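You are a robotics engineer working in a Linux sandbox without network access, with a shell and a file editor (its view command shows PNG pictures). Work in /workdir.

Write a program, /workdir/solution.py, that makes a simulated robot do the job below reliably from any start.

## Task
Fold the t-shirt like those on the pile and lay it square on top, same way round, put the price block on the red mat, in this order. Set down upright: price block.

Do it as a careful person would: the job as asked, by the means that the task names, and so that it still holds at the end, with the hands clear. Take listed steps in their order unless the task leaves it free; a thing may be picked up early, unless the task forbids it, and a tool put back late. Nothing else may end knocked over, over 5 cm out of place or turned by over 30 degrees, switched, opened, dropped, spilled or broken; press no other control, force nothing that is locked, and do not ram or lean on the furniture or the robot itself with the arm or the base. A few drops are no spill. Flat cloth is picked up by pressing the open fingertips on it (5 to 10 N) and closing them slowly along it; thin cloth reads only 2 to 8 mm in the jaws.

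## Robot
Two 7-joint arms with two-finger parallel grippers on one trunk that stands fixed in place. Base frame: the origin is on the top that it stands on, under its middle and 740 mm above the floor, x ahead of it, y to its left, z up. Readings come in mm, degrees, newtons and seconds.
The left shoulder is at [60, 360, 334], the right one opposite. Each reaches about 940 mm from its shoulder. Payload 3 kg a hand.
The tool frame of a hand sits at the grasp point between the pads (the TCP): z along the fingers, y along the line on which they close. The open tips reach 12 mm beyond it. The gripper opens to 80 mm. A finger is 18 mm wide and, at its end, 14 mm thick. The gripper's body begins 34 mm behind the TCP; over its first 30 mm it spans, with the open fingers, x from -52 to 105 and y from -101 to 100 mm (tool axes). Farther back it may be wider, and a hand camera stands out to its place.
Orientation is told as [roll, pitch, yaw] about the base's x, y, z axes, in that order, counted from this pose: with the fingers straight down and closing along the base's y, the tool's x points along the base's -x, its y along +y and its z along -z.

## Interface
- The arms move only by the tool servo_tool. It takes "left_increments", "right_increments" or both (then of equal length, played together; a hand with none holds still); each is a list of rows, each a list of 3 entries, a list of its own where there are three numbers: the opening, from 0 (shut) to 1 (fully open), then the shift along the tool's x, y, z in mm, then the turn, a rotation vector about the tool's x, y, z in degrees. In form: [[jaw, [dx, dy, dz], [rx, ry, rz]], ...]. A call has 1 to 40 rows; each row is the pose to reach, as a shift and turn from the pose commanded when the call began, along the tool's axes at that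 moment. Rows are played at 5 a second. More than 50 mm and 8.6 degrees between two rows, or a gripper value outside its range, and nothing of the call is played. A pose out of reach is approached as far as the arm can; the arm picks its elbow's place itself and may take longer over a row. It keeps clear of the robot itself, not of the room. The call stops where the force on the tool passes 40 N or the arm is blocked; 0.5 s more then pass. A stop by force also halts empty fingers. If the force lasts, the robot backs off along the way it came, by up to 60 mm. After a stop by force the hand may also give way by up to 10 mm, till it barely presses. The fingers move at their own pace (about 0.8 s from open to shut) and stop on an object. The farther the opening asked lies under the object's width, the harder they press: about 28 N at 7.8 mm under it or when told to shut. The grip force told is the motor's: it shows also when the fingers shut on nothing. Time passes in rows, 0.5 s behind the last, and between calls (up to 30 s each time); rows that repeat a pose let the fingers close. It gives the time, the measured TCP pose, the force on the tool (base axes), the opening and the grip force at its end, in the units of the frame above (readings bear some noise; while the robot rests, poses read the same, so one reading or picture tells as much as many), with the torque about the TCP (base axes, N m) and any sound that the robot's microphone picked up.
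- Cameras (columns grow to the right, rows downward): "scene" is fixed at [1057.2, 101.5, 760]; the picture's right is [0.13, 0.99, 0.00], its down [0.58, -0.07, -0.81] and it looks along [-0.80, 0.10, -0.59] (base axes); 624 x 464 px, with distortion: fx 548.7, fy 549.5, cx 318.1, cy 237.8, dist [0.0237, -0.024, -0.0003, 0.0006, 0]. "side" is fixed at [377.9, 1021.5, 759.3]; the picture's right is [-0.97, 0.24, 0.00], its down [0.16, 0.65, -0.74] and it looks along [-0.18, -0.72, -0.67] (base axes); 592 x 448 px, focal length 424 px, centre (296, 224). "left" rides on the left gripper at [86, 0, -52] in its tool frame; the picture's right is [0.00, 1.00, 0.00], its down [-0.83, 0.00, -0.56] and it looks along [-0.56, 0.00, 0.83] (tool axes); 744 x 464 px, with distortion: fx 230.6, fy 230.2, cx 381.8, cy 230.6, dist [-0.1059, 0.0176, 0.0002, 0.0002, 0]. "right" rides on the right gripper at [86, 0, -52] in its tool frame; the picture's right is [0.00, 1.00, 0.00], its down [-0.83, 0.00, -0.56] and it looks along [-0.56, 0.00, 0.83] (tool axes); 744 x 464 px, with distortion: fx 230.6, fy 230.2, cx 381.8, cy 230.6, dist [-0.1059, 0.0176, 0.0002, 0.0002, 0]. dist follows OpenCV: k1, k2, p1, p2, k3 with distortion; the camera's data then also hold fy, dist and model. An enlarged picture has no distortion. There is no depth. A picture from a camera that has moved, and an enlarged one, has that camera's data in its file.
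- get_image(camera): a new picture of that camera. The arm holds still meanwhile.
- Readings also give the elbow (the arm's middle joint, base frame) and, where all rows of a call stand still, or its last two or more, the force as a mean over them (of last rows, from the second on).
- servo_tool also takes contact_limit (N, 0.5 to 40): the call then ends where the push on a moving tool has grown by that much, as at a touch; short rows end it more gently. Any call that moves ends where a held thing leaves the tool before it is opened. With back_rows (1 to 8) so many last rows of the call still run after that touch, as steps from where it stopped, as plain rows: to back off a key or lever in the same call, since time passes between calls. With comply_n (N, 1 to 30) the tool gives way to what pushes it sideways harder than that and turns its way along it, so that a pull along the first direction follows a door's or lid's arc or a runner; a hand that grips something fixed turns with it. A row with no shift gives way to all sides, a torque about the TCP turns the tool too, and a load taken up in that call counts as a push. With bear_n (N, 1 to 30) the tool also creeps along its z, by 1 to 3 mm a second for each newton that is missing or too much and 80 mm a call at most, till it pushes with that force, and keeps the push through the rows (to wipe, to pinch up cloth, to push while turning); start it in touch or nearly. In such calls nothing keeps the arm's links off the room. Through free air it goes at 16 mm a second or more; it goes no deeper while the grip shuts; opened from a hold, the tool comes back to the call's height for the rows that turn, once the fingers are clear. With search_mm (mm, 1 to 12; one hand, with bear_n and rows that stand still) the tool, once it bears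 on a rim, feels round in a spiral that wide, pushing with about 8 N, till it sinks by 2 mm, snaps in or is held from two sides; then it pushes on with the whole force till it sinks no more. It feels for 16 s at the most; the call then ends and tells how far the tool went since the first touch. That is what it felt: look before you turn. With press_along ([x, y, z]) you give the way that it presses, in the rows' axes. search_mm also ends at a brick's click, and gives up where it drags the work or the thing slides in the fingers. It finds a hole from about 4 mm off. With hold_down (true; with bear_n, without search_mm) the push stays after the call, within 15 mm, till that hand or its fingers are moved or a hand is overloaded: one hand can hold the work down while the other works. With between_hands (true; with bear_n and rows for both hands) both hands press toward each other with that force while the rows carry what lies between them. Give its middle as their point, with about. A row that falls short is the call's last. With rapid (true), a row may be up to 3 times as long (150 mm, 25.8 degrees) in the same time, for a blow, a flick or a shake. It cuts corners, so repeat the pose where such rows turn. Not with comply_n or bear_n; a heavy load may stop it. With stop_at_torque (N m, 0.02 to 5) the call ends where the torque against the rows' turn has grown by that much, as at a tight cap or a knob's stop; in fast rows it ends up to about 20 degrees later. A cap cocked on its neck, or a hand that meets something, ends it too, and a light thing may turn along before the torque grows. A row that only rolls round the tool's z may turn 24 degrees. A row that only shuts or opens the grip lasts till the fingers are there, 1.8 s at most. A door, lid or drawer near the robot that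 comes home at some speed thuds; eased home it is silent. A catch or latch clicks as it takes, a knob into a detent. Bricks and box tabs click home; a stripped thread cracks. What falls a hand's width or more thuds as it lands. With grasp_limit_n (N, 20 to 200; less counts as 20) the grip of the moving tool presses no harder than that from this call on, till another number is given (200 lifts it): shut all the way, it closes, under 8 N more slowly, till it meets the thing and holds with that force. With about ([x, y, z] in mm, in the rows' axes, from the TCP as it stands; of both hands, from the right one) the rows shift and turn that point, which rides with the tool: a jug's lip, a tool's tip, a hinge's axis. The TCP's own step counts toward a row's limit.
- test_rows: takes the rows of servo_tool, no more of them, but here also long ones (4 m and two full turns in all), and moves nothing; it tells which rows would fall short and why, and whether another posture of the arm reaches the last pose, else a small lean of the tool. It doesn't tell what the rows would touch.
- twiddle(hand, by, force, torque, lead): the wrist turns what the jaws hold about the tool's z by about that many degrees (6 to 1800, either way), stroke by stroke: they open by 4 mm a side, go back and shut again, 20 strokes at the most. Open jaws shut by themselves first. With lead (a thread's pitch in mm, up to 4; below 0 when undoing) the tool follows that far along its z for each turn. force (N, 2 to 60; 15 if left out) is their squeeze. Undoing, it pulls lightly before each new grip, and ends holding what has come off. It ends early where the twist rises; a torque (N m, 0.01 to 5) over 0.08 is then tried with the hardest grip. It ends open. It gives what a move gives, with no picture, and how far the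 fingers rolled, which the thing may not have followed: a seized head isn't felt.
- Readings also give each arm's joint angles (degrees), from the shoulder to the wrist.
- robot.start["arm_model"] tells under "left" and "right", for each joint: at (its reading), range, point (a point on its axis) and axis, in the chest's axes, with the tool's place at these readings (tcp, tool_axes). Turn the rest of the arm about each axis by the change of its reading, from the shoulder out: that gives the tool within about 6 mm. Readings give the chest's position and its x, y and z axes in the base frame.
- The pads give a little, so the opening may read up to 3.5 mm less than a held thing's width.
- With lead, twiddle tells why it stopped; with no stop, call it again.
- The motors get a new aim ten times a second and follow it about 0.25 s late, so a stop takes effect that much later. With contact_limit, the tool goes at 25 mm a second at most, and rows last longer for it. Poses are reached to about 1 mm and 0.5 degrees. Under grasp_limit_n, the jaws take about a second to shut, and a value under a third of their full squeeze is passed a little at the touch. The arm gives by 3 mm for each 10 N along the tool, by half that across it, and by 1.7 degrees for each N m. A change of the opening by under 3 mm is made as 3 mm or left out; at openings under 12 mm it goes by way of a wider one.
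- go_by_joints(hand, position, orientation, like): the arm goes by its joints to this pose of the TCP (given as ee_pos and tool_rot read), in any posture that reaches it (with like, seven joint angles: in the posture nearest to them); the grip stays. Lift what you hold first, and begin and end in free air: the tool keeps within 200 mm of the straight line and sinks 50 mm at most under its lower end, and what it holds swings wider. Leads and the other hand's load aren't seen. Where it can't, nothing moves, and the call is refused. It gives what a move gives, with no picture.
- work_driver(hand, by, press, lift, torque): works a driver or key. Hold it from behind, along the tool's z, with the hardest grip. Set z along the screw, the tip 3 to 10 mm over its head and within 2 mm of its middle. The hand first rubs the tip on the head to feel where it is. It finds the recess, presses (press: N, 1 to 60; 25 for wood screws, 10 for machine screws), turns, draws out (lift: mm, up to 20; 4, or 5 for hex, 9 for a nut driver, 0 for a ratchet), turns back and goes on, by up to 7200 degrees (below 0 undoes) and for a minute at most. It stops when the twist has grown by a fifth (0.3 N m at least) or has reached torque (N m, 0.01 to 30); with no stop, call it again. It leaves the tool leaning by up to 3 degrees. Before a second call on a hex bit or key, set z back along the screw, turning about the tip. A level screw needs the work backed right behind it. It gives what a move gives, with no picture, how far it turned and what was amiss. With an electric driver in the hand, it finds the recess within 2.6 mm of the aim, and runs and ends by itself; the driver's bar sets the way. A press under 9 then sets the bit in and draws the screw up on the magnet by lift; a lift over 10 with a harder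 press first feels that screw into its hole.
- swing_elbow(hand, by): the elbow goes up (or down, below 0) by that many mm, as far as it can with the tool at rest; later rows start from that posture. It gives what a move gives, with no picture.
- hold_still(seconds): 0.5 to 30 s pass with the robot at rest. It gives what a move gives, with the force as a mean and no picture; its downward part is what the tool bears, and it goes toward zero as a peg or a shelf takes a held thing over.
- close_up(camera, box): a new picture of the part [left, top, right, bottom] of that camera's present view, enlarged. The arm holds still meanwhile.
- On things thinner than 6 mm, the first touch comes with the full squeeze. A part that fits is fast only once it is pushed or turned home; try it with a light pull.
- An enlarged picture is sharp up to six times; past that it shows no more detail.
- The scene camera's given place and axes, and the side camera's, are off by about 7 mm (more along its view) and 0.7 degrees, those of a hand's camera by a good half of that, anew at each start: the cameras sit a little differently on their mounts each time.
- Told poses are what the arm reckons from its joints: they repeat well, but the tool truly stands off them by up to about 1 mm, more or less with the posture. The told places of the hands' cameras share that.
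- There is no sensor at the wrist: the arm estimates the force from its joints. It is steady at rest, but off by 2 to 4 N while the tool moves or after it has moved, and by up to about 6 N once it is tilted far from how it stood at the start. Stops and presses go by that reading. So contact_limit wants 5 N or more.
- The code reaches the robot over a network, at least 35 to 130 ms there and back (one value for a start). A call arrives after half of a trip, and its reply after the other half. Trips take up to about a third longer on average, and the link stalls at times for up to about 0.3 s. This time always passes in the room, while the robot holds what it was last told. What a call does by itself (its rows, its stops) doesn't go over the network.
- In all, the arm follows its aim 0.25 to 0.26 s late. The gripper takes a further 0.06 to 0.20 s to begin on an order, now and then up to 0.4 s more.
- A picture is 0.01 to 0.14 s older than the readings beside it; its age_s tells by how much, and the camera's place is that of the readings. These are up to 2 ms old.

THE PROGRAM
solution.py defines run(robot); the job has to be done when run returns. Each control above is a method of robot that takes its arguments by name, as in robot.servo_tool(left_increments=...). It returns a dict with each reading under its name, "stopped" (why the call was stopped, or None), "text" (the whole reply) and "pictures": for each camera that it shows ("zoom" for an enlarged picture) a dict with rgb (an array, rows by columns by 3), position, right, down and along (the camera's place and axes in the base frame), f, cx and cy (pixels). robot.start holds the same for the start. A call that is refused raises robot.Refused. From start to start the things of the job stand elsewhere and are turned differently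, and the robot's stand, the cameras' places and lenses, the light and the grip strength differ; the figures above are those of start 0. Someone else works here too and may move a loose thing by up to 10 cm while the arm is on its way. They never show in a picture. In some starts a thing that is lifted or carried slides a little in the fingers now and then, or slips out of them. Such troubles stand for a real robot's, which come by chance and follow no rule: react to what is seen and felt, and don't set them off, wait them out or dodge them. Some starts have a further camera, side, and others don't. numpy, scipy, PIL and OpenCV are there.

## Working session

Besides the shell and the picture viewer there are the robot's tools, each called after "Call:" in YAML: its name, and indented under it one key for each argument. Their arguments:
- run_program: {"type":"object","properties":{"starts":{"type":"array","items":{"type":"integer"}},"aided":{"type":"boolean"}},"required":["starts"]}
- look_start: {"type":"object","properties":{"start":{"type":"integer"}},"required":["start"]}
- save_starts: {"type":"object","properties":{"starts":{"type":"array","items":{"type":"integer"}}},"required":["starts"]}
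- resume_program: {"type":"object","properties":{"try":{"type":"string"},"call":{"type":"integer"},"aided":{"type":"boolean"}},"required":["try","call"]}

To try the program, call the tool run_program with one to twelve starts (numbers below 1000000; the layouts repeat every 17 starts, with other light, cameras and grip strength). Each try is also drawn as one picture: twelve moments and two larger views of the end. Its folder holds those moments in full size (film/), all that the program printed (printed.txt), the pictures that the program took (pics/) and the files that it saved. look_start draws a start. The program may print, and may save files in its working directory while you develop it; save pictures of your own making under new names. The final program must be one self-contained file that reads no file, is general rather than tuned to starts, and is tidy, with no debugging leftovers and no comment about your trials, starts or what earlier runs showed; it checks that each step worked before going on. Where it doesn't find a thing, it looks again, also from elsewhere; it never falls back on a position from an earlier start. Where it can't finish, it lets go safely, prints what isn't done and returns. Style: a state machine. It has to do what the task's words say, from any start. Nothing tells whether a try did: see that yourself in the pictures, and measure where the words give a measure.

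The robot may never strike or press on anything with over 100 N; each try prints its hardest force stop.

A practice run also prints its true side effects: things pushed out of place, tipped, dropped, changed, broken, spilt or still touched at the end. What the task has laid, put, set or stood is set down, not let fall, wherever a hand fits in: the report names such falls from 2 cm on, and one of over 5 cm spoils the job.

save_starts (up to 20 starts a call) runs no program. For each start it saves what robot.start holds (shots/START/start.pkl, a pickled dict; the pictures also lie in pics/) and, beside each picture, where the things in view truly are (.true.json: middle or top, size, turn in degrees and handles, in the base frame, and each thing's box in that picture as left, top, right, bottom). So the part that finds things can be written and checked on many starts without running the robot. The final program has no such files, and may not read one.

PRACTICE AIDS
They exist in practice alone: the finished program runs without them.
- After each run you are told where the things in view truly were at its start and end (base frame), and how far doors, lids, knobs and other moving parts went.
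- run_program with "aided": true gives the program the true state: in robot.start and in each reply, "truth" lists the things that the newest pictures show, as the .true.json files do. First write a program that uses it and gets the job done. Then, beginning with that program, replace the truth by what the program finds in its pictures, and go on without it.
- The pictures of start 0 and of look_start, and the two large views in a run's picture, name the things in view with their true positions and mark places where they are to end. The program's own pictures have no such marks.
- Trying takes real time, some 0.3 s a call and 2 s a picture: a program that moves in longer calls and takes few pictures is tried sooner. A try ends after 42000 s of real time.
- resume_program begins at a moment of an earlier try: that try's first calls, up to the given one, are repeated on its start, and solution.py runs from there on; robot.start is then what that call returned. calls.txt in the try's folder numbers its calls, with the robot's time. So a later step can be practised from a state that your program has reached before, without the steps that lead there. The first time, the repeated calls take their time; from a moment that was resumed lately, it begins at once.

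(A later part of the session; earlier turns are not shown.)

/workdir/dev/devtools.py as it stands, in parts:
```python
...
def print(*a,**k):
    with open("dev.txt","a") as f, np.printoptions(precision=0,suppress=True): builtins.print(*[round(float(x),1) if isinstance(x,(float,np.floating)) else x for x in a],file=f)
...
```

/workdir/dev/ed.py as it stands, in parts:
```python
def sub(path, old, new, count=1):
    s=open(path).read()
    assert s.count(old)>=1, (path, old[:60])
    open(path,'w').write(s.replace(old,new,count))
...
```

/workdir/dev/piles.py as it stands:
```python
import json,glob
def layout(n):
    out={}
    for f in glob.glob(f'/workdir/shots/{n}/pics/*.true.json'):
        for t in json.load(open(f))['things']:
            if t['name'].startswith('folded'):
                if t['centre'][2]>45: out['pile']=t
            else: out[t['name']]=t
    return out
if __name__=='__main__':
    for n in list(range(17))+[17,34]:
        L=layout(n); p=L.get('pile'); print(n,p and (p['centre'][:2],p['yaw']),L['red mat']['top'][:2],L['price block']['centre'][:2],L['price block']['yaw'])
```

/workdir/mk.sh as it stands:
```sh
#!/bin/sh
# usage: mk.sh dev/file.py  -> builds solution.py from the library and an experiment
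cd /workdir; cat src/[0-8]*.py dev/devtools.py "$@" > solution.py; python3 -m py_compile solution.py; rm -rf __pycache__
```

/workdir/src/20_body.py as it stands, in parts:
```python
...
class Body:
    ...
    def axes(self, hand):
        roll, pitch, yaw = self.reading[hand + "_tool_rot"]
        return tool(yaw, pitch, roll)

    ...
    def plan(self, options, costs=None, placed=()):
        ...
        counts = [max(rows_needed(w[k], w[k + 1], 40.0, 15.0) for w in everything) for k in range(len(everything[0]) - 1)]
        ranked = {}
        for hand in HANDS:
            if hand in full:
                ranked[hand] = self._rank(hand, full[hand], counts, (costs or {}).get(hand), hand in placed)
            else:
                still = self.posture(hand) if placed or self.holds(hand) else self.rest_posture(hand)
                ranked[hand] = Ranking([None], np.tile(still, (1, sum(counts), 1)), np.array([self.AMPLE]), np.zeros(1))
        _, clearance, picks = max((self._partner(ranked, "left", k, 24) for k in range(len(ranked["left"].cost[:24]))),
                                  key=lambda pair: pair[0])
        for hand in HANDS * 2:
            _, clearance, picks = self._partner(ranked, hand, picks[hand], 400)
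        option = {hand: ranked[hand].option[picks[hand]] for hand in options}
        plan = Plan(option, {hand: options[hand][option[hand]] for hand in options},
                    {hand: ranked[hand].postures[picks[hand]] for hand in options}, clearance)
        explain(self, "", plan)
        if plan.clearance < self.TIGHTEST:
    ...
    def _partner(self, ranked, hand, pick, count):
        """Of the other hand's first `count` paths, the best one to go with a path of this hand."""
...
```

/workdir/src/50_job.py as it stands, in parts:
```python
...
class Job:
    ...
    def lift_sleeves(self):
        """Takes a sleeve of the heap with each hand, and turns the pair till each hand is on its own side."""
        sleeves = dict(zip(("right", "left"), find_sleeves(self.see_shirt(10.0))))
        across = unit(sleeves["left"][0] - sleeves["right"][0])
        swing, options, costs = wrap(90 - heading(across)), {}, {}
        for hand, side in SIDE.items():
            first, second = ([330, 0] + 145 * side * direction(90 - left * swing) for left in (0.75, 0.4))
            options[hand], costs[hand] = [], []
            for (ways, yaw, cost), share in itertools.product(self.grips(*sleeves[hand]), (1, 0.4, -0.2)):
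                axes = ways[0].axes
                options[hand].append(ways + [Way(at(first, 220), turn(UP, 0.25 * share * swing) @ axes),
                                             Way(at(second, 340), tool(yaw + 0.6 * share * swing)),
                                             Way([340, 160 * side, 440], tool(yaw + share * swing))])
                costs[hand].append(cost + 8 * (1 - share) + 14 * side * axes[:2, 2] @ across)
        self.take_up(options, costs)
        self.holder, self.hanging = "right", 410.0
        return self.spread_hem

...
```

```bash
cd /workdir && cat src/60_pile.py && cat dev/devtools.py && cat dev/e13.py
```

```text
    # ------------------------------------------------------------------------ states: onto the pile

    SLID_OUT, OVERHANG, BARE = 42.0, 44.0, 42.0

    def see_sun(self, place, z):
        suns = Overhead(self.look_down(self.within_view(place)), z, self.edge).red_patches()[0]
        sun = min(suns, key=lambda sun: np.linalg.norm(sun.centre - place), default=None)
        if sun is None or np.linalg.norm(sun.centre - place) > 80:
            raise Setback("the print does not show where it should")
        return sun.centre

    def clear_front(self):
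        """Sets the price block aside if it stands where the hand has to reach under the pile's top shirt."""
        self.pile = self.see_slab(self.pile.centre, self.pile.base)
        block = self.see_block()

        def in_the_way(xy, margin):
            along, across = self.pile.local(xy)
            return along < 390 and abs(across) < 80 + margin

        if not in_the_way(block.centre, 0):
            return self.slide_tray_out
        spots = [np.array([self.edge - 50, y]) for y in block.centre[1] + np.arange(-300, 301, 10) if y < TABLE_SIDES[1] - 90]
        spots = [spot for spot in spots if not in_the_way(spot, 20) and np.linalg.norm(spot - self.mat.centre) > 100]
        self.move_block(block, min(spots, key=lambda spot: np.linalg.norm(spot - block.centre)), 0.0)
        return self.clear_front

    def slide_tray_out(self):
        """Pushes the pile's top shirt forward from behind, so that a finger can get under its fold."""
        pile = self.pile
        tray = self.see_slab(pile.centre, pile.base)
        short = self.SLID_OUT - pile.local(tray.centre)[0]
        if short < 8:
            return self.fetch_tray
        options, costs = [], []
        for offset, swing, tilt, side in itertools.product((0, 25, 50, 70), (0, 12, 24), (0, -10, 10), (-1, 1)):
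            axes = jaws_along_x(side, tilt, -swing, tray.angle)
            contact = tray.point(-Slab.LENGTH / 2 - 4, offset)
            push = (tray.centre - contact) / (Slab.LENGTH / 2 + 4)

            def way(forward, z, **more):
                return Way(at(contact - 14 * tray.along + forward * push, tray.base + z) - FINGERTIP * axes[:, 2], axes, **more)
            options.append([way(-16, 68), way(-16, 9, step=20), way(short, 9, step=8), way(short - 8, 9), way(short - 8, 78)])
            costs.append(0.2 * (offset + swing + abs(tilt)))
        plan = self.body.plan({"left": options}, {"left": costs})
        self.body.begin(plan)
        self.body.move({"left": [Way(jaw=0, rows=3)]})
        self.body.move(plan.ways)
        return self.slide_tray_out

    def ferry(self, source, target, thickness, depth, height):
        """Carries the tray, held by its fold, between the pile and the table's front edge."""
        on_pile = source.base > 0
        options = []
        for side in (1, -1):
            ways = source.hook(side, 45 if on_pile else 15, depth, thickness, 15 if on_pile else 12)
            for slab, out, step in ((source, False, 12), (source, True, 22), (target, True, 22), (target, False, 22)):
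                over = Slab([max(slab.centre[0], 295), slab.centre[1]], slab.angle / 2, 0) if out else slab
                ways.append(over.way(side, 0, 4, thickness, depth, 0, height - over.base, step=step))
            options.append(ways + target.release(side, 25 if on_pile else 40, depth, thickness, 10 if on_pile else 16))
        plan = self.body.plan({"left": options})
        self.body.begin(plan)
        self.body.move(plan.part(0, 5))
        try:
            self.shut(["left"])
            if abs(self.body.gap("left") - thickness + 8) > 4:
                raise Missed("the fingers do not hold the tray alone")
        except Missed:
            self.body.move({"left": [Way(jaw=1.0, rows=4)] + plan.ways["left"][3::-1]})
            raise
        self.carry(plan.part(5, 6))
        self.carry(plan.part(6, 9))
        self.carry(plan.part(9, 11))
        self.body.move(plan.part(11))

    def fetch_tray(self):
        """Lays the pile's top shirt beside the folded one, where both hands reach it."""
        tray = self.see_slab(self.pile.centre, self.pile.base)
        if self.pile.local(tray.centre)[0] < self.SLID_OUT - 12:
            return self.slide_tray_out
        desk = Slab([self.edge + self.OVERHANG - Slab.LENGTH / 2, self.packet.centre[1] + 235], 0, 0)
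        self.ferry(tray, desk, Slab.THICKNESS, 28, 150)
        self.tray = desk
        return self.check_packet

    def load_tray(self):
        """Lifts the folded shirt by both ends of its fold and lays it on the tray, collar first."""
        packet = self.packet
        tray = self.tray = self.see_slab(self.tray.centre, 0)
        options, costs = {}, {}
        for hand, side in SIDE.items():
            across = packet.sides.mean() + 70 * side
            end = (self.edge + 2 - packet.point(0, across)[0]) / packet.along[0]
            hanging, gripped = packet.length / 2 + end, packet.length / 2 - end
            if gripped < 8:
                raise Setback("the fold does not overhang the front edge")
            grip, goal = packet.point(end, across), tray.point(Slab.LENGTH / 2 - self.BARE - gripped, 70 * side)
            options[hand], costs[hand] = [], []
            for first, tilt, second, last in itertools.product((0, 12), (15, 30, 45), (0, 15, 30), (35, 45)):
                def way(xy, z, tilt, yaw, swing, **more):
                    axes = jaws_along_x(side, tilt, -side * swing, yaw)
                    return Way(at(xy, z) - FINGERTIP * axes[:, 2], axes, **more)

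                def taking(forward, z, tilt, **more):
                    return way(grip + forward * packet.along, z, tilt, packet.angle, first, **more)

                def laying(forward, z, tilt, **more):
                    return way(goal + forward * tray.along, Slab.THICKNESS + z, tilt, tray.angle, second, **more)
                options[hand].append([
                    taking(43, 34, 62, jaw=1.0), taking(0, 8, 62, step=15), taking(-5, 50, 45, step=20),
                    taking(-50, 150, 20, step=25), taking(-110, hanging + 70, 5, step=25),
                    laying(-hanging - 25, hanging + 48, tilt, step=30), laying(-hanging - 19, hanging + 14, tilt, step=15),
                    laying(21 - hanging, hanging - 18, max(tilt, 20), step=15),
                    laying(-0.53 * hanging, 0.63 * hanging, max(tilt, 30), step=20), laying(-40, 60, last, step=20),
                    laying(0, 19, last, step=15), laying(0, 28, last, jaw=0.35, rows=3), laying(gripped + 22, 28, last, step=12),
                    laying(gripped + 30, 130, 30)])
                costs[hand].append(0.5 * first + 0.3 * (tilt + second + 45 - last))
        plan = self.body.plan(options, costs)
        self.body.begin(plan)
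        self.body.move(plan.part(0, 2))
        self.shut(HANDS)
        self.carry(plan.part(2, 6))
        self.carry(plan.part(6, 11))
        self.carry(plan.part(11))
        print("on tray", self.shirt_offset(tray))
        self.watch()
        return self.return_tray

    def shirt_offset(self, slab):
        """How far the folded shirt that lies on a pressed one is from being flush with its fold and its sides."""
        packet = self.packet
        sun = slab.local(self.see_sun(slab.centre, slab.base + Slab.THICKNESS + 20))
        return sun + [packet.sun_to_fold - Slab.LENGTH / 2, packet.sides.mean() - packet.sun[1]]

    def return_tray(self):
        """Takes the tray back to the pile, with the folded shirt on it."""
        target = Slab(self.pile.point(self.SLID_OUT - 10), self.pile.angle, self.pile.base)
        self.ferry(self.tray, target, Slab.THICKNESS, max(28 - 4 * self.repeats, 18), 160)
        self.tray = None
        return self.push_tray_home

    def push_tray_home(self):
        """Pushes the tray back till it is flush with the shirts under it."""
        pile, options, costs = self.pile, [], []
        for yaw, lean in itertools.product((0, 180), (30, 40, 20)):
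            axes = tool(pile.angle + yaw, lean * np.cos(np.radians(yaw)))

            def way(forward, z, **more):
                return Way(at(pile.point(Slab.LENGTH / 2 + forward), pile.base + z) - FINGERTIP * axes[:, 2], axes, **more)
            options.append([way(90, 80, jaw=1.0), way(90, 11), way(4, 11, step=8), way(35, 13), way(50, 100)])
            costs.append(0.4 * abs(lean - 30))
        plan = self.body.plan({"left": options}, {"left": costs})
        self.body.begin(plan)
        self.body.move(plan.ways)
        return self.square_shirt if self.holder is None else self.take_tip

    def square_shirt(self):
        """Draws the folded shirt by the middle of its fold till its edges lie over those of the pile."""
        pile, top = self.pile, 3 * Slab.THICKNESS
        offset = self.shirt_offset(pile)
        print("offset", offset)
        self.watch()
        if offset[0] > -5 and abs(offset[1]) < 10 or offset[0] > 10 or self.repeats > 2:
            if -20 < offset[0] < 32 and abs(offset[1]) < 20:
                self.undone.remove("lay it square on the pile")
            return self.put_block
        fold, goal = pile.point(Slab.LENGTH / 2 + offset[0] - 8, offset[1]), pile.point(Slab.LENGTH / 2 - 3)
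        options, costs = [], []
        for side, swing, tilt in itertools.product((1, -1), (0, -10, 10, -20, 20, -30), (0, 8)):
            axes = jaws_along_x(side, tilt, swing, pile.angle)

            def way(xy, z, **more):
                return Way(at(xy, top + z) - FINGERTIP * axes[:, 2], axes, **more)
            hover = way(fold, 8).position - 12 * axes[:, 2]
            options.append([Way(hover + 55 * UP, axes), Way(hover), way(goal, 10 + 0.1 * abs(swing), step=6), Way(jaw=0.3, rows=3),
                            way(goal, 80, step=20)])
            costs.append(0.8 * abs(swing) + 1.5 * tilt)
        plan = self.body.plan({"left": options}, {"left": costs})
        self.pinch(plan, 0.33, 7)
        self.carry(plan.part(2))
        return self.square_shirt

    # ------------------------------------------------------------------------ states: the price block

    def see_block(self):
        def finder(picture):
            return find_block(picture, self.edge)
        near = np.array([self.edge - 110, self.pile.centre[1] + 80]) if self.block_place is None else self.block_place
        block = self.search("price block", finder, self.search("price block", finder, near).centre, 290.0)
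        self.block_place = block.centre
        return block

    def move_block(self, block, goal, level):
        """Carries the price block low over the table and sets it down on a surface at height `level`."""
        grip, options, costs, widths = 20.0, [], [], []
        for offset, pitch, spin, bow in itertools.product((0, 90, 180, 270), (0, 20, -20), range(-90, 91, 30), (0, 50)):
            width = BLOCK_SIZE[0] if offset % 180 else BLOCK_SIZE[1]
            yaw, middle = block.angle + offset, (block.centre + goal) / 2 + [bow, 0]
            options.append([Way(at(block.centre, 140), tool(yaw, max(pitch, 0)), 1.0), Way(at(block.centre, 105), tool(yaw, pitch)),
                            Way(at(block.centre, 58), jaw=min((width + 32) / 80, 1.0)), Way(at(block.centre, grip)),
                            Way(at(block.centre, grip + 14), step=10), Way(at(middle, grip + 14), tool(yaw + spin / 2, pitch), step=25),
                            Way(at(goal, grip + 14), tool(yaw + spin, pitch), step=25), Way(at(goal, grip + level - 3)),
                            Way(at(goal, 140))])
            costs.append(0.2 * (width + abs(pitch) + abs(wrap(block.angle + spin, 90))) + 0.05 * (abs(spin) + bow))
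            widths.append(width)
        self.body.room.pile, self.body.room.pile_top = self.pile, 3 * Slab.THICKNESS + (38 if level else 0)
        try:
            plan = self.body.plan({"left": options}, {"left": costs})
            self.body.begin(plan)
        finally:
            self.body.room.pile = None
        width = widths[plan.option["left"]]
        again = find_block(self.picture("left"), self.edge)
        print("block", block.centre, block.angle, block.length, block.width, "again", again and (again.centre, again.angle))
        if self.repeats < 2 and (again is None or np.linalg.norm(again.centre - block.centre) > 11):
            raise Missed("the price block is no longer where it was seen")
        self.body.move(plan.part(1, 3))
        self.body.move(plan.part(3, 4), contact_limit=8)
        self.shut(["left"])
        if abs(self.body.gap("left") - width) > 6:
            raise Missed("the price block sits askew in the fingers")
        self.block_place = goal
        self.carry(plan.part(4, 7))
        self.body.move(plan.part(7, 8), may_stop=True, contact_limit=7)
        self.body.move({"left": [Way(jaw=min((width + 18) / 80, 1.0), rows=4), Way(at(goal, 140), step=25)]})

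    def put_block(self):
        block = self.see_block()
        if np.abs(self.mat.local(block.centre)).max() < 10:
            self.undone.remove("put the price block on the red mat")
            return None
        self.move_block(block, self.mat.centre, MAT_SIZE[2])
        return self.put_block

    # ------------------------------------------------------------------------ the machine

    MOST_REPEATS, MOST_RESTARTS, MOST_TRIES = 5, 6, 30

    def after(self, state, setback):
        """The state that follows a setback, once the hands are empty and clear."""
        print("SETBACK", state.__name__, setback)
        self.watch()
        self.let_go()
        cloth = (self.lift_sleeves, self.start_over, self.take_tip, self.spread_hem, self.lay_flat, self.measure_shirt,
                 self.fold_left_side, self.fold_right_side, self.fold_in_half, self.check_packet)
        if state == self.load_tray:
            return self.check_packet if self.tries[state] % 3 else self.start_over
        risky = cloth + (self.fetch_tray, self.return_tray)
        if self.repeats < self.MOST_REPEATS and (isinstance(setback, Missed) or state not in risky):
            return state
        if state in cloth and self.tries[self.start_over] < self.MOST_RESTARTS:
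            return self.start_over
        return None

    def run(self):
        state = self.survey
        while state is not None and self.tries[state] < self.MOST_TRIES:
            print("STATE", state.__name__, "call", self.body.robot.n)
            self.tries[state] += 1
            try:
                following = state()
            except Setback as setback:
                following = self.after(state, setback)
            state, self.repeats = following, self.repeats + 1 if following == state else 0
        print("UNDONE", self.undone)

    def watch(self):
        pass

    def peek(self):
        pass
import time, pickle, builtins, sys
def print(*a,**k):
    with open("dev.txt","a") as f, np.printoptions(precision=0,suppress=True): builtins.print(*[round(float(x),1) if isinstance(x,(float,np.floating)) else x for x in a],file=f)
class Logged:
    def __init__(self, robot):
        self._r = robot; self.start = robot.start; self.Refused = robot.Refused; self.n=0; self.t=robot.start["clock"]
    def __getattr__(self, name):
        def call(**kw):
            t=time.time()
            r = getattr(self._r, name)(**kw)
            self.n+=1
            with open("log.pkl", "ab") as f: pickle.dump((name, kw, {k: v for k, v in r.items() if k != "pictures"}), f)
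            if "clock" in r and name not in ("get_image","close_up"):
                hs=[h for h in HANDS if h+"_increments" in kw or kw.get("hand")==h]
                print("  #%d %s t=%.0f (+%.1f, real %.0f)"%(self.n,name[:5],r["clock"],r["clock"]-self.t,time.time()-t), *["%s %s %s F%s gap %s/%s"%(h[0].upper(),np.round(r[h+"_ee_pos"]).astype(int).tolist(),np.round(r[h+"_tool_rot"]).astype(int).tolist(),np.round(r[h+"_contact_force"]).astype(int).tolist(),r[h+"_finger_gap"],r[h+"_grip_force"]) for h in hs], "STOP "+r["stopped"][:110] if r["stopped"] else "")
            self.t=r.get("clock",self.t)
            return r
        return call
def tshirt(b):
    ts=[t for t in b.reading.get("truth",[]) if t["name"]=="yellow t-shirt"]
    if ts: b.known=ts[0]; print("  truth",*[np.array(ts[0][k]).astype(int).tolist() for k in ("own_corners","neck","top_z")],ts[0]["lies_open"])
    return getattr(b,"known",None)
def explain(b,name,p):
    room=b.room; out=[]; name=sys._getframe(2).f_code.co_name
    for hand,q in p.postures.items():
        arm=room.arms[hand]; centres,radii=arm.spheres(q),arm.radii
        moving,wrist,foot=arm.link>=2,arm.link>=5,arm.link<=1
        c,r=centres[:,moving],radii[moving]; fixed=room.TRUNK
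        own=np.linalg.norm(centres[:,wrist,None]-centres[:,None,foot],axis=3)
        d=dict(trunk=(np.linalg.norm(c[:,:,None]-fixed[:,:3],axis=3)-r[:,None]-fixed[:,3]),back=(c[:,:,0]-r)-room.back_wall,side=(c[:,:,1]-r)-room.side_walls[0],
          table=3*(np.hypot(np.maximum(c[:,:-1,0]-room.front_edge,0),np.maximum(c[:,:-1,2],0))-r[:-1]),joint=3*np.minimum(q-arm.low,arm.high-q),own=own-radii[wrist,None]-radii[foot],jerk=36-2*np.abs(np.diff(q,axis=0,prepend=q[:1]))+35)
        tcp=arm.pose(q)[0]
        for k,v in d.items():
            if v.min()<15:
                i=np.unravel_index(v.argmin(),v.shape); out.append("%s.%s%s=%d@%s"%(hand[0],k,i[1]+1 if k in("joint","jerk") else "",v.min(),tcp[i[0]].astype(int).tolist()))
    if len(p.postures)==2:
        v=room.between(p.postures)
        if v.min()<25: out.append("between=%d@%s"%(v.min(),room.arms["left"].pose(p.postures["left"])[0][v.argmin()].astype(int).tolist()))
    if name!="look_down" or p.clearance<15: print("PLAN",name,round(p.clearance),{h[0]:int(o) for h,o in p.option.items()},*out)
class Dev(Job):
    def watch(self):
        for c in ("scene","side"):
            try: self.body.call("get_image",camera=c)
            except self.body.robot.Refused: pass
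        tshirt(self.body)
        if self.tray: self.slabs()
    def slabs(self): print("  T",*["%s y%s t%s|"%(np.round(x["centre"]).astype(int).tolist(),x.get("yaw"),x.get("tilt")) for x in self.body.reading.get("truth",[]) if x["name"].startswith("folded")])
    def see_slab(self,*a):
        s=super().see_slab(*a); print("slab",s.centre,s.angle); self.slabs(); return s
    def named(self,p):
        t=tshirt(self.body)
        if not t: return ""
        d=np.linalg.norm(np.array(t["own_corners"])[:,:len(p)]-p,axis=1); return "%s(%d)"%(("hem0","hem1","sleeve2","sleeve3")[d.argmin()],d.min())
    def lift(self,hand,tip,*a): print("LIFT",hand,tip,self.named(tip),a[-1]); return super().lift(hand,tip,*a)
    def choose_tip(self,tips,axis):
        t=super().choose_tip(tips,axis); print("TIPS holder",self.named(self.body.position(self.holder)),[p.astype(int).tolist() for p in tips],"took",t,self.named(t)); return t
    def see_shirt(self,*a):
        s=super().see_shirt(*a); tshirt(self.body); return s
def drive(job,state,most=40):
    n=0
    try:
        while state and n<most:
            print("STATE",state.__name__,"call",job.body.robot.n); job.tries[state]+=1; state=state(); n+=1
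    except Setback as e: print("SETBACK",e); job.watch()
    except Exception:
        import traceback; print(traceback.format_exc())
def run(robot):
    job=Dev(Logged(robot)); job.MOST_RESTARTS=2; job.MOST_TRIES=9; job.MOST_REPEATS=3
    try: job.run()
    except Exception:
        import traceback; print(traceback.format_exc())
    print("END"); job.watch()
```

```bash
cd /workdir && cat dev/fakeC.py && cat dev/fakeA.py && cat dev/fakeB.py && cat dev/ed.py && nproc
```

```text
"""fakeC.py N...: the two-handed lift from the heap"""
from fake import *
from piles import layout
import time
G={}; exec(open('/workdir/solution.py').read(),G); G['print']=lambda *a:print('   ',*a) if a[0] in('PLAN','REFUSED') else 0; g=type('g',(),G)
for n in map(int,sys.argv[1:]):
    L=layout(n or 17); edge=L['red mat']['top'][0]+85; os.chdir('/tmp')
    f=Fake(G,n); f.room.front_edge=edge; job=g.Job(f); job.edge=job.body.room.front_edge=edge
    job.pile=g.Slab(L['pile']['centre'][:2],L['pile']['yaw']-90,42)
    t=L['yellow t-shirt']; c=np.array(t['centre'][:2]); ref=g.heading(np.array(t['own_corners'][3][:2])-c)
    G['find_sleeves']=lambda *a:[(c+132*g.direction(ref+3),g.direction(ref+3)),(c+114*g.direction(ref-149),g.direction(ref-153))]
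    job.see_shirt=lambda *a:None; G['hangs_open']=lambda *a:True; print('layout',n); t0=time.time()
    try: job.lift_sleeves()()
    except g.Setback as e: print('   SETBACK',e)
    print('    %.1f s'%(time.time()-t0))
"""fakeA.py N EDGE: runs the cloth states with made-up sightings, to check the kinematics"""
from fake import *
from piles import layout
G={}; exec(open('/workdir/solution.py').read(),G); G['print']=lambda *a:print('   ',*a) if a[0]=='PLAN' else 0; g=type('g',(),G)
n=int(sys.argv[1]); edge=float(sys.argv[2]); L=layout(n or 17); os.chdir('/tmp')
f=Fake(G,n); f.room.front_edge=edge; job=g.Job(f); job.edge=job.body.room.front_edge=edge
def rect(c,a,l,w):
    v=g.direction(a); u=g.leftward(v); return np.array([np.array(c)+i*l/2*v+j*w/2*u for i,j in ((1,1),(1,-1),(-1,-1),(-1,1))])
def patch(*polys,sun=None):
    grid=g.Grid((0,600),(-650,400)); m=np.zeros(grid.xy.shape[:2],np.uint8)
    for p in polys: g.cv2.fillPoly(m,[((p-grid.origin)/2)[:,::-1].astype(np.int32)],1)
    p=g.Patch(grid,m>0); p.sun=sun; return p
job.pile=g.Slab(L['pile']['centre'][:2],L['pile']['yaw']-90,42)
t=L['yellow t-shirt']; c=np.array(t['centre'][:2]); s3=np.array(t['own_corners'][3][:2]); o=g.unit(s3-c)
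G['find_lobes']=lambda *a:[(s3+32*o,o)]
def tips(p,h):
    s=g.SIDE[g.OTHER[job.holder]]; return [h+[-30,-30*s,-430],h+[40,-60*s,-420]] if len(p)==3 and not job.__dict__.pop('spun',0) else [h+[20,45*s,-430],h+[-40,20*s,-420]]
G['find_hanging_tips']=tips
sp=job.spin
def spin(*a): job.spun=1; sp(*a)
job.spin=spin
ok=iter([False,True,True,True,True,True,True]); G['hangs_open']=lambda *a:next(ok)
hem=edge-338-30
strip=patch(rect((hem+205,0),0,410,176)); packet=patch(rect((edge+22-109,0),0,218,180),sun=1)
shapes={'lift_sleeve':patch(rect(c,0,200,220)),'lay_flat':patch(rect((280,-20),-8,200,295)),'measure_shirt':patch(rect((hem+200,0),0,400,298),rect((hem+310,0),0,120,405)),'fold_in_half':strip}
def go(state,stop):
    while state!=stop:
        G['find_shirt']=lambda *a,k=state.__name__:shapes[k]
        job.tries[state]+=1; state=state()
go(job.lift_sleeve,job.check_packet)
for shapes['start_over'] in (strip,packet):
    print('restart'); job.layout=1; G['find_hanging_tips']=lambda p,h:[t-[0,0,85] for t in tips(p,h)]; go(job.start_over,job.lay_flat)
"""fakeB.py N: the pile states with made-up sightings, to check the kinematics"""
from fake import *
from piles import layout
G={}; exec(open('/workdir/solution.py').read(),G); G['print']=lambda *a:print('   ',*[x for x in a if isinstance(x,(str,int,dict))]) if a[0]=='PLAN' and (a[2]<18 or a[1]=='square_shirt') else 0; g=type('g',(),G)
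n=int(sys.argv[1]); L=layout(n or 17); os.chdir('/tmp'); edge=L['red mat']['top'][0]+85
f=Fake(G,n); f.room.front_edge=edge; job=g.Job(f); job.edge=job.body.room.front_edge=edge
def rect(c,a,l,w):
    v=g.direction(a); u=g.leftward(v); return g.Box(np.array([np.array(c)+i*l/2*v+j*w/2*u for i,j in ((1,1),(1,-1),(-1,-1),(-1,1))]),a)
job.pile=pile=g.Slab(L['pile']['centre'][:2],L['pile']['yaw']-90,42); W=dict(slab=pile,block=rect(L['price block']['centre'][:2],L['price block']['yaw'],56,28))
py=float(sys.argv[2]) if len(sys.argv)>2 else 10
G['find_slab']=lambda p,e,base,near=None: W['slab'] if base else g.Slab(near-[3,0],0,0)
G['find_block']=lambda *a:W['block']; G['find_mat']=lambda *a:rect(L['red mat']['top'][:2],90,100,70)
pk=rect((edge+27-109,py),4,218,172); pk.sun=np.array([10,2]); pk.sun_to_fold=99; pk.sides=np.array([-80,80]); job.packet=pk; job.mat=G['find_mat']()
def check_packet(): return job.load_tray
job.check_packet=check_packet
offs=iter([[-42,0],[-44,3],[8,0]]); job.shirt_offset=lambda s:np.array(next(offs))
gap=job.body.gap
def fakegap(h):
    fr=sys._getframe(1)
    return fr.f_locals['thickness']-8 if fr.f_code.co_name=='ferry' else fr.f_locals['width'] if fr.f_code.co_name=='move_block' else gap(h)
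job.body.gap=fakegap
mb=job.move_block
def move_block(b,goal,l): print('    block ->',goal.round()); mb(b,goal,l); W['block']=rect(goal,90,56,28)
job.move_block=move_block
state=job.clear_front; k=0
print('LAYOUT',n)
try:
  while state:
    name=state.__name__; state=state()
    if name=='slide_tray_out': W['slab']=g.Slab(pile.point(42),pile.angle,42)
except g.Setback as e: print('    SETBACK',state.__name__,e)
def sub(path, old, new, count=1):
    s=open(path).read()
    assert s.count(old)>=1, (path, old[:60])
    open(path,'w').write(s.replace(old,new,count))
def between(path, a, b, new):
    s=open(path).read(); i=s.index(a); j=s.index(b,i) if b else len(s)
    open(path,'w').write(s[:i]+new+s[j:])
J='/workdir/src/50_job.py'; P='/workdir/src/60_pile.py'; F='/workdir/src/40_find.py'; B='/workdir/src/20_body.py'; A='/workdir/src/10_arm.py'; H='/workdir/src/00_head.py'; S='/workdir/src/45_slab.py'; C='/workdir/src/30_picture.py'
2
```

```bash
cd /workdir && cat > /tmp/e.py <<'EOF'
import sys; sys.path.insert(0,'/workdir/dev')
from ed import *
sub(B,'''self._partner(ranked, "left", k, 24) for k in range(len(ranked["left"].cost[:24]))),''','''self._partner(ranked, "left", k, 60) for k in range(len(ranked["left"].cost[:60]))),''')
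sub(J,"14 * side * axes[:2, 2] @ across","24 * side * axes[:2, 2] @ across")
EOF
python /tmp/e.py && ./mk.sh dev/e13.py && (python dev/fakeC.py 10 11 13 16 2 3 > /tmp/a.txt 2>&1 & python dev/fakeC.py 0 1 4 5 6 7 > /tmp/b.txt 2>&1; wait; cat /tmp/a.txt /tmp/b.txt | cut -c1-200)
```

```text
layout 10
    PLAN take_up 16 {'l': 100, 'r': 90} between=15@[305, -126, 33]
    PLAN spread_hem 34 {'l': 1, 'r': 9}
    4.1 s
layout 11
    PLAN take_up -2 {'l': 12, 'r': 96} l.table=0@[279, -64, 17] r.trunk=-1@[93, -7, 16] r.joint7=0@[340, -159, 439]
     !! clearance {'left': 0, 'right': -2, 'between': 29}
     !! clearance {'left': 0, 'right': -2, 'between': 29}
     !! clearance {'left': 20, 'right': 0, 'between': 29}
    PLAN spread_hem 19 {'l': 1, 'r': 9}
    3.7 s
layout 13
    PLAN take_up 16 {'l': 100, 'r': 3} between=16@[270, -136, 60]
     !! clearance {'left': 7, 'between': 16}
    PLAN spread_hem 33 {'l': 2, 'r': 0}
    3.9 s
layout 16
    PLAN take_up 30 {'l': 115, 'r': 99}
    PLAN spread_hem 35 {'l': 1, 'r': 0}
    4.1 s
layout 2
    PLAN take_up 14 {'l': 100, 'r': 93} between=14@[219, -53, 87]
     !! clearance {'right': 35, 'between': -1}
     !! clearance {'left': 75, 'between': -1}
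    PLAN spread_hem 35 {'l': 1, 'r': 0}
    4.2 s
layout 3
    PLAN take_up 20 {'l': 100, 'r': 69}
    PLAN spread_hem 35 {'l': 1, 'r': 0}
    3.8 s
layout 0
    PLAN take_up 21 {'l': 100, 'r': 93}
    PLAN spread_hem 34 {'l': 2, 'r': 9}
    4.0 s
layout 1
    PLAN take_up 34 {'l': 100, 'r': 0}
    PLAN spread_hem 35 {'l': 0, 'r': 0}
    3.7 s
layout 4
    PLAN take_up 15 {'l': 100, 'r': 69} between=21@[274, -9, 87]
     !! clearance {'right': 43, 'between': -3}
     !! clearance {'left': 75, 'between': -3}
    PLAN spread_hem 35 {'l': 0, 'r': 2}
    3.7 s
layout 5
    PLAN take_up 22 {'l': 100, 'r': 93}
    PLAN spread_hem 31 {'l': 2, 'r': 9}
    3.7 s
layout 6
    PLAN take_up 25 {'l': 100, 'r': 93}
     !! clearance {'right': 70, 'between': 7}
     !! clearance {'left': 75, 'between': 7}
    PLAN spread_hem 33 {'l': 2, 'r': 0}
    4.0 s
layout 7
    PLAN take_up 27 {'l': 84, 'r': 93}
    PLAN spread_hem 35 {'l': 1, 'r': 0}
    3.4 s
```

```bash
cd /workdir && awk '/STATE put_block/{f=1} f' runs/032_start0/dev.txt | cut -c1-220 | head -60; ls runs/032_start0 | head -20
```

```text
STATE put_block call 193
  #194 go_by t=411 (+2.4, real 2) L [424, 740, 400] [0, 34, 0] F[1, 0, 0] gap 79.5/0.1 
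  #196 go_by t=413 (+1.6, real 1) L [426, 741, 199] [0, 34, 0] F[0, 0, 2] gap 79.5/0.1 
PLAN move_block 35 {'l': 20}
  #198 go_by t=416 (+2.5, real 2) L [381, 739, 140] [0, 20, 9] F[0, 2, 0] gap 79.5/0.0 
block [382. 740.] 9.5 56.2 28.0 again (array([382., 739.]), np.float64(9.0))
  #200 servo t=417 (+1.3, real 1) L [382, 740, 58] [0, 20, 10] F[0, -1, 2] gap 59.6/0.0 
  #201 servo t=419 (+2.1, real 2) L [382, 740, 20] [0, 20, 10] F[0, 0, 2] gap 59.6/0.1 
  #202 servo t=421 (+1.7, real 2) L [382, 740, 20] [0, 20, 10] F[0, 0, 2] gap 28.1/28.0 
  #203 servo t=424 (+3.2, real 4) L [358, 534, 45] [2, 19, 10] F[0, 0, 4] gap 31.1/1.3 STOP stopped in row 12 (left hand): the force on the tool passed its limit at 40 N (the readings are from after the
SETBACK put_block stopped in row 12 (left hand): the force on the tool passed its limit at 40 N (the readings are from after the stop); the commanded pose is now the measured one
  truth [[26, 506, 69], [3, 571, 76], [111, 633, 71], [49, 530, 78]] [-2, 563, 78] 111 0.2
  #206 servo t=425 (+1.0, real 1) L [358, 534, 46] [2, 19, 10] F[-1, 0, 6] gap 0.0/21.6 STOP stopped in row 1 (left hand): the force on the tool changed by as much as was asked; the commanded pose now li
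  #207 servo t=427 (+1.8, real 2) L [358, 534, 46] [2, 19, 10] F[1, 0, 0] gap 24.1/0.3 
  #208 servo t=428 (+1.6, real 1) L [374, 536, 149] [2, 19, 10] F[0, 0, 1] gap 24.1/0.1 
STATE put_block call 208
  #209 go_by t=430 (+2.0, real 2) L [390, 514, 399] [0, 34, 0] F[2, 1, 2] gap 24.1/0.1 
  #210 servo t=432 (+1.6, real 1) L [390, 515, 399] [0, 34, 0] F[2, 1, 2] gap 79.9/0.0 
  #212 go_by t=433 (+1.3, real 1) L [342, 620, 399] [0, 34, 0] F[2, -1, 2] gap 79.9/0.0 
  #214 go_by t=436 (+3.1, real 2) L [342, 0, 399] [0, 34, 0] F[1, 0, 2] gap 79.9/0.1 
  #216 go_by t=439 (+2.4, real 2) L [460, 361, 360] [0, 0, 0] F[1, 0, 0] gap 79.9/0.0 
  #217 go_by t=440 (+1.7, real 1) R [342, -399, 399] [0, 34, 0] F[-1, 0, 0] gap 28.1/0.0 
  #218 servo t=442 (+1.4, real 1) R [342, -400, 399] [0, 34, 0] F[0, 0, 0] gap 79.5/0.1 
  #220 go_by t=444 (+1.9, real 1) L [342, 330, 399] [0, 34, 0] F[2, 0, 1] gap 79.9/0.1 
  #221 go_by t=445 (+1.8, real 2) R [460, -359, 360] [0, 0, 0] F[0, 0, 2] gap 79.5/0.1 
  #223 go_by t=447 (+1.5, real 1) L [404, 554, 399] [0, 34, 0] F[3, 2, 2] gap 79.9/0.1 
SETBACK put_block the price block was not found
  truth [[26, 506, 69], [3, 571, 76], [111, 633, 71], [49, 530, 78]] [-2, 563, 78] 111 0.2
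STATE put_block call 226
  #227 go_by t=448 (+1.3, real 1) L [390, 515, 399] [0, 34, 0] F[1, 0, 2] gap 79.9/0.0 
  #229 go_by t=450 (+1.5, real 1) L [342, 620, 399] [0, 34, 0] F[0, 0, 2] gap 79.9/0.1 
  #231 go_by t=452 (+2.5, real 2) L [342, 0, 399] [0, 34, 0] F[2, 0, 1] gap 79.9/0.1 
  #233 go_by t=454 (+2.0, real 1) L [460, 361, 360] [0, 0, 0] F[0, 0, 1] gap 79.9/0.1 
  #234 go_by t=456 (+1.7, real 1) R [343, -399, 399] [0, 34, 0] F[-2, 1, 1] gap 79.5/0.0 
  #236 go_by t=458 (+2.0, real 1) L [342, 331, 399] [0, 34, 0] F[1, 1, 2] gap 79.9/0.1 
  #237 go_by t=460 (+1.9, real 1) R [460, -359, 360] [0, 0, 0] F[-1, 0, 1] gap 79.5/0.1 
  #239 go_by t=462 (+1.7, real 1) L [404, 553, 399] [0, 34, 0] F[3, -1, 1] gap 79.9/0.0 
SETBACK put_block the price block was not found
  truth [[26, 506, 69], [3, 571, 76], [111, 633, 71], [49, 530, 78]] [-2, 563, 78] 111 0.2
STATE put_block call 242
  #243 go_by t=463 (+1.3, real 1) L [390, 514, 399] [0, 34, 0] F[1, -1, 2] gap 79.9/0.1 
  #245 go_by t=464 (+1.3, real 1) L [341, 620, 399] [0, 34, 0] F[2, 0, 1] gap 79.9/0.0 
  #247 go_by t=467 (+2.7, real 2) L [342, 0, 399] [0, 34, 0] F[1, 1, 2] gap 79.9/0.1 
  #249 go_by t=469 (+2.6, real 2) L [461, 360, 360] [0, 0, 0] F[1, 1, 0] gap 79.9/0.1 
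  #250 go_by t=471 (+1.7, real 1) R [342, -400, 399] [0, 34, 0] F[0, 1, 0] gap 79.5/0.1 
  #252 go_by t=473 (+1.9, real 1) L [343, 330, 399] [0, 34, 0] F[2, 1, 1] gap 79.9/0.0 
  #253 go_by t=475 (+1.8, real 2) R [460, -360, 360] [0, 0, 0] F[-1, -1, 1] gap 79.5/0.1 
  #255 go_by t=476 (+1.6, real 1) L [404, 553, 399] [0, 34, 0] F[0, 1, 2] gap 79.9/0.1 
SETBACK put_block the price block was not found
  truth [[26, 506, 69], [3, 571, 76], [111, 633, 71], [49, 530, 78]] [-2, 563, 78] 111 0.2
UNDONE ['put the price block on the red mat']
END
  truth [[26, 506, 69], [3, 571, 76], [111, 633, 71], [49, 530, 78]] [-2, 563, 78] 111 0.2
calls.txt
dev.txt
film
film.png
log.pkl
pics
printed.txt
solution.py
```

```bash
cd /workdir && grep -n "block\|STATE" runs/032_start0/dev.txt | cut -c1-200 | sed -n 8,40p; cat runs/032_start0/printed.txt | cut -c1-300 | tail -30; python - <<'EOF'
import sys; sys.path.insert(0,'dev')
from piles import layout
for n in range(1,18):
    L=layout(n); print(n%17, [ (k[:5], [round(x) for x in (L[k].get('centre') or L[k].get('top'))[:2]], round(L[k].get('yaw',0))) for k in ('pile','red mat','price block','yellow t-shirt')])
EOF
```

```text
83:STATE fold_right_side call 70
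95:STATE fold_in_half call 80
110:STATE check_packet call 93
116:STATE clear_front call 97
122:PLAN move_block 35 {'l': 6}
124:block [302. 684.] -18.5 56.6 28.1 again (array([300., 684.]), np.float64(-18.5))
132:STATE clear_front call 112
139:PLAN move_block 35 {'l': 8}
141:block [346. 651.] -19.5 57.0 27.9 again (array([343., 652.]), np.float64(-19.5))
148:STATE clear_front call 127
155:STATE slide_tray_out call 134
163:STATE slide_tray_out call 139
168:STATE fetch_tray call 142
179:STATE check_packet call 150
183:STATE load_tray call 152
205:STATE return_tray call 169
214:STATE push_tray_home call 176
218:STATE square_shirt call 178
229:STATE square_shirt call 188
234:STATE put_block call 193
237:PLAN move_block 35 {'l': 20}
239:block [382. 740.] 9.5 56.2 28.0 again (array([382., 739.]), np.float64(9.0))
244:SETBACK put_block stopped in row 12 (left hand): the force on the tool passed its limit at 40 N (the readings are from after the stop); the commanded pose is now the measured one
249:STATE put_block call 208
260:SETBACK put_block the price block was not found
262:STATE put_block call 226
271:SETBACK put_block the price block was not found
273:STATE put_block call 242
282:SETBACK put_block the price block was not found
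284:UNDONE ['put the price block on the red mat']
1 [('pile', [192, 558], 96), ('red m', [347, 565], 90), ('price', [311, 762], -114), ('yello', [241, 34], 0)]
2 [('pile', [64, 597], 91), ('red m', [347, 565], 90), ('price', [277, 688], -33), ('yello', [146, 8], 0)]
3 [('pile', [167, 654], 109), ('red m', [347, 565], 90), ('price', [372, 685], 116), ('yello', [176, -32], 0)]
4 [('pile', [109, 561], 71), ('red m', [347, 515], 90), ('price', [309, 718], -155), ('yello', [179, -6], 0)]
5 [('pile', [177, 574], 108), ('red m', [397, 565], 90), ('price', [399, 756], -127), ('yello', [248, -52], 0)]
6 [('pile', [130, 586], 83), ('red m', [347, 565], 90), ('price', [398, 606], 98), ('yello', [213, 25], 0)]
7 [('pile', [136, 565], 68), ('red m', [397, 515], 90), ('price', [326, 578], 95), ('yello', [258, -45], 0)]
8 [('pile', [212, 546], 87), ('red m', [397, 465], 90), ('price', [396, 600], 73), ('yello', [254, -52], 0)]
9 [('pile', [219, 36], 71), ('red m', [397, 115], 90), ('price', [372, 234], -26), ('yello', [315, -424], 0)]
10 [('pile', [105, 610], 103), ('red m', [397, 565], 90), ('price', [381, 722], 26), ('yello', [217, -90], 0)]
11 [('pile', [168, 563], 90), ('red m', [347, 565], 90), ('price', [329, 719], -167), ('yello', [184, -61], 0)]
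12 [('pile', [145, 580], 69), ('red m', [397, 515], 90), ('price', [372, 766], -173), ('yello', [241, -1], 0)]
13 [('pile', [214, 557], 62), ('red m', [397, 515], 90), ('price', [425, 641], 118), ('yello', [184, -95], 0)]
14 [('pile', [149, 591], 75), ('red m', [347, 565], 90), ('price', [355, 674], -122), ('yello', [238, -13], 0)]
15 [('pile', [146, 572], 61), ('red m', [347, 565], 90), ('price', [384, 644], -89), ('yello', [237, -55], 0)]
16 [('pile', [178, 539], 78), ('red m', [397, 465], 90), ('price', [334, 724], 92), ('yello', [290, -196], 0)]
0 [('pile', [92, 570], 102), ('red m', [347, 515], 90), ('price', [302, 683], -17), ('yello', [233, -87], 0)]
```

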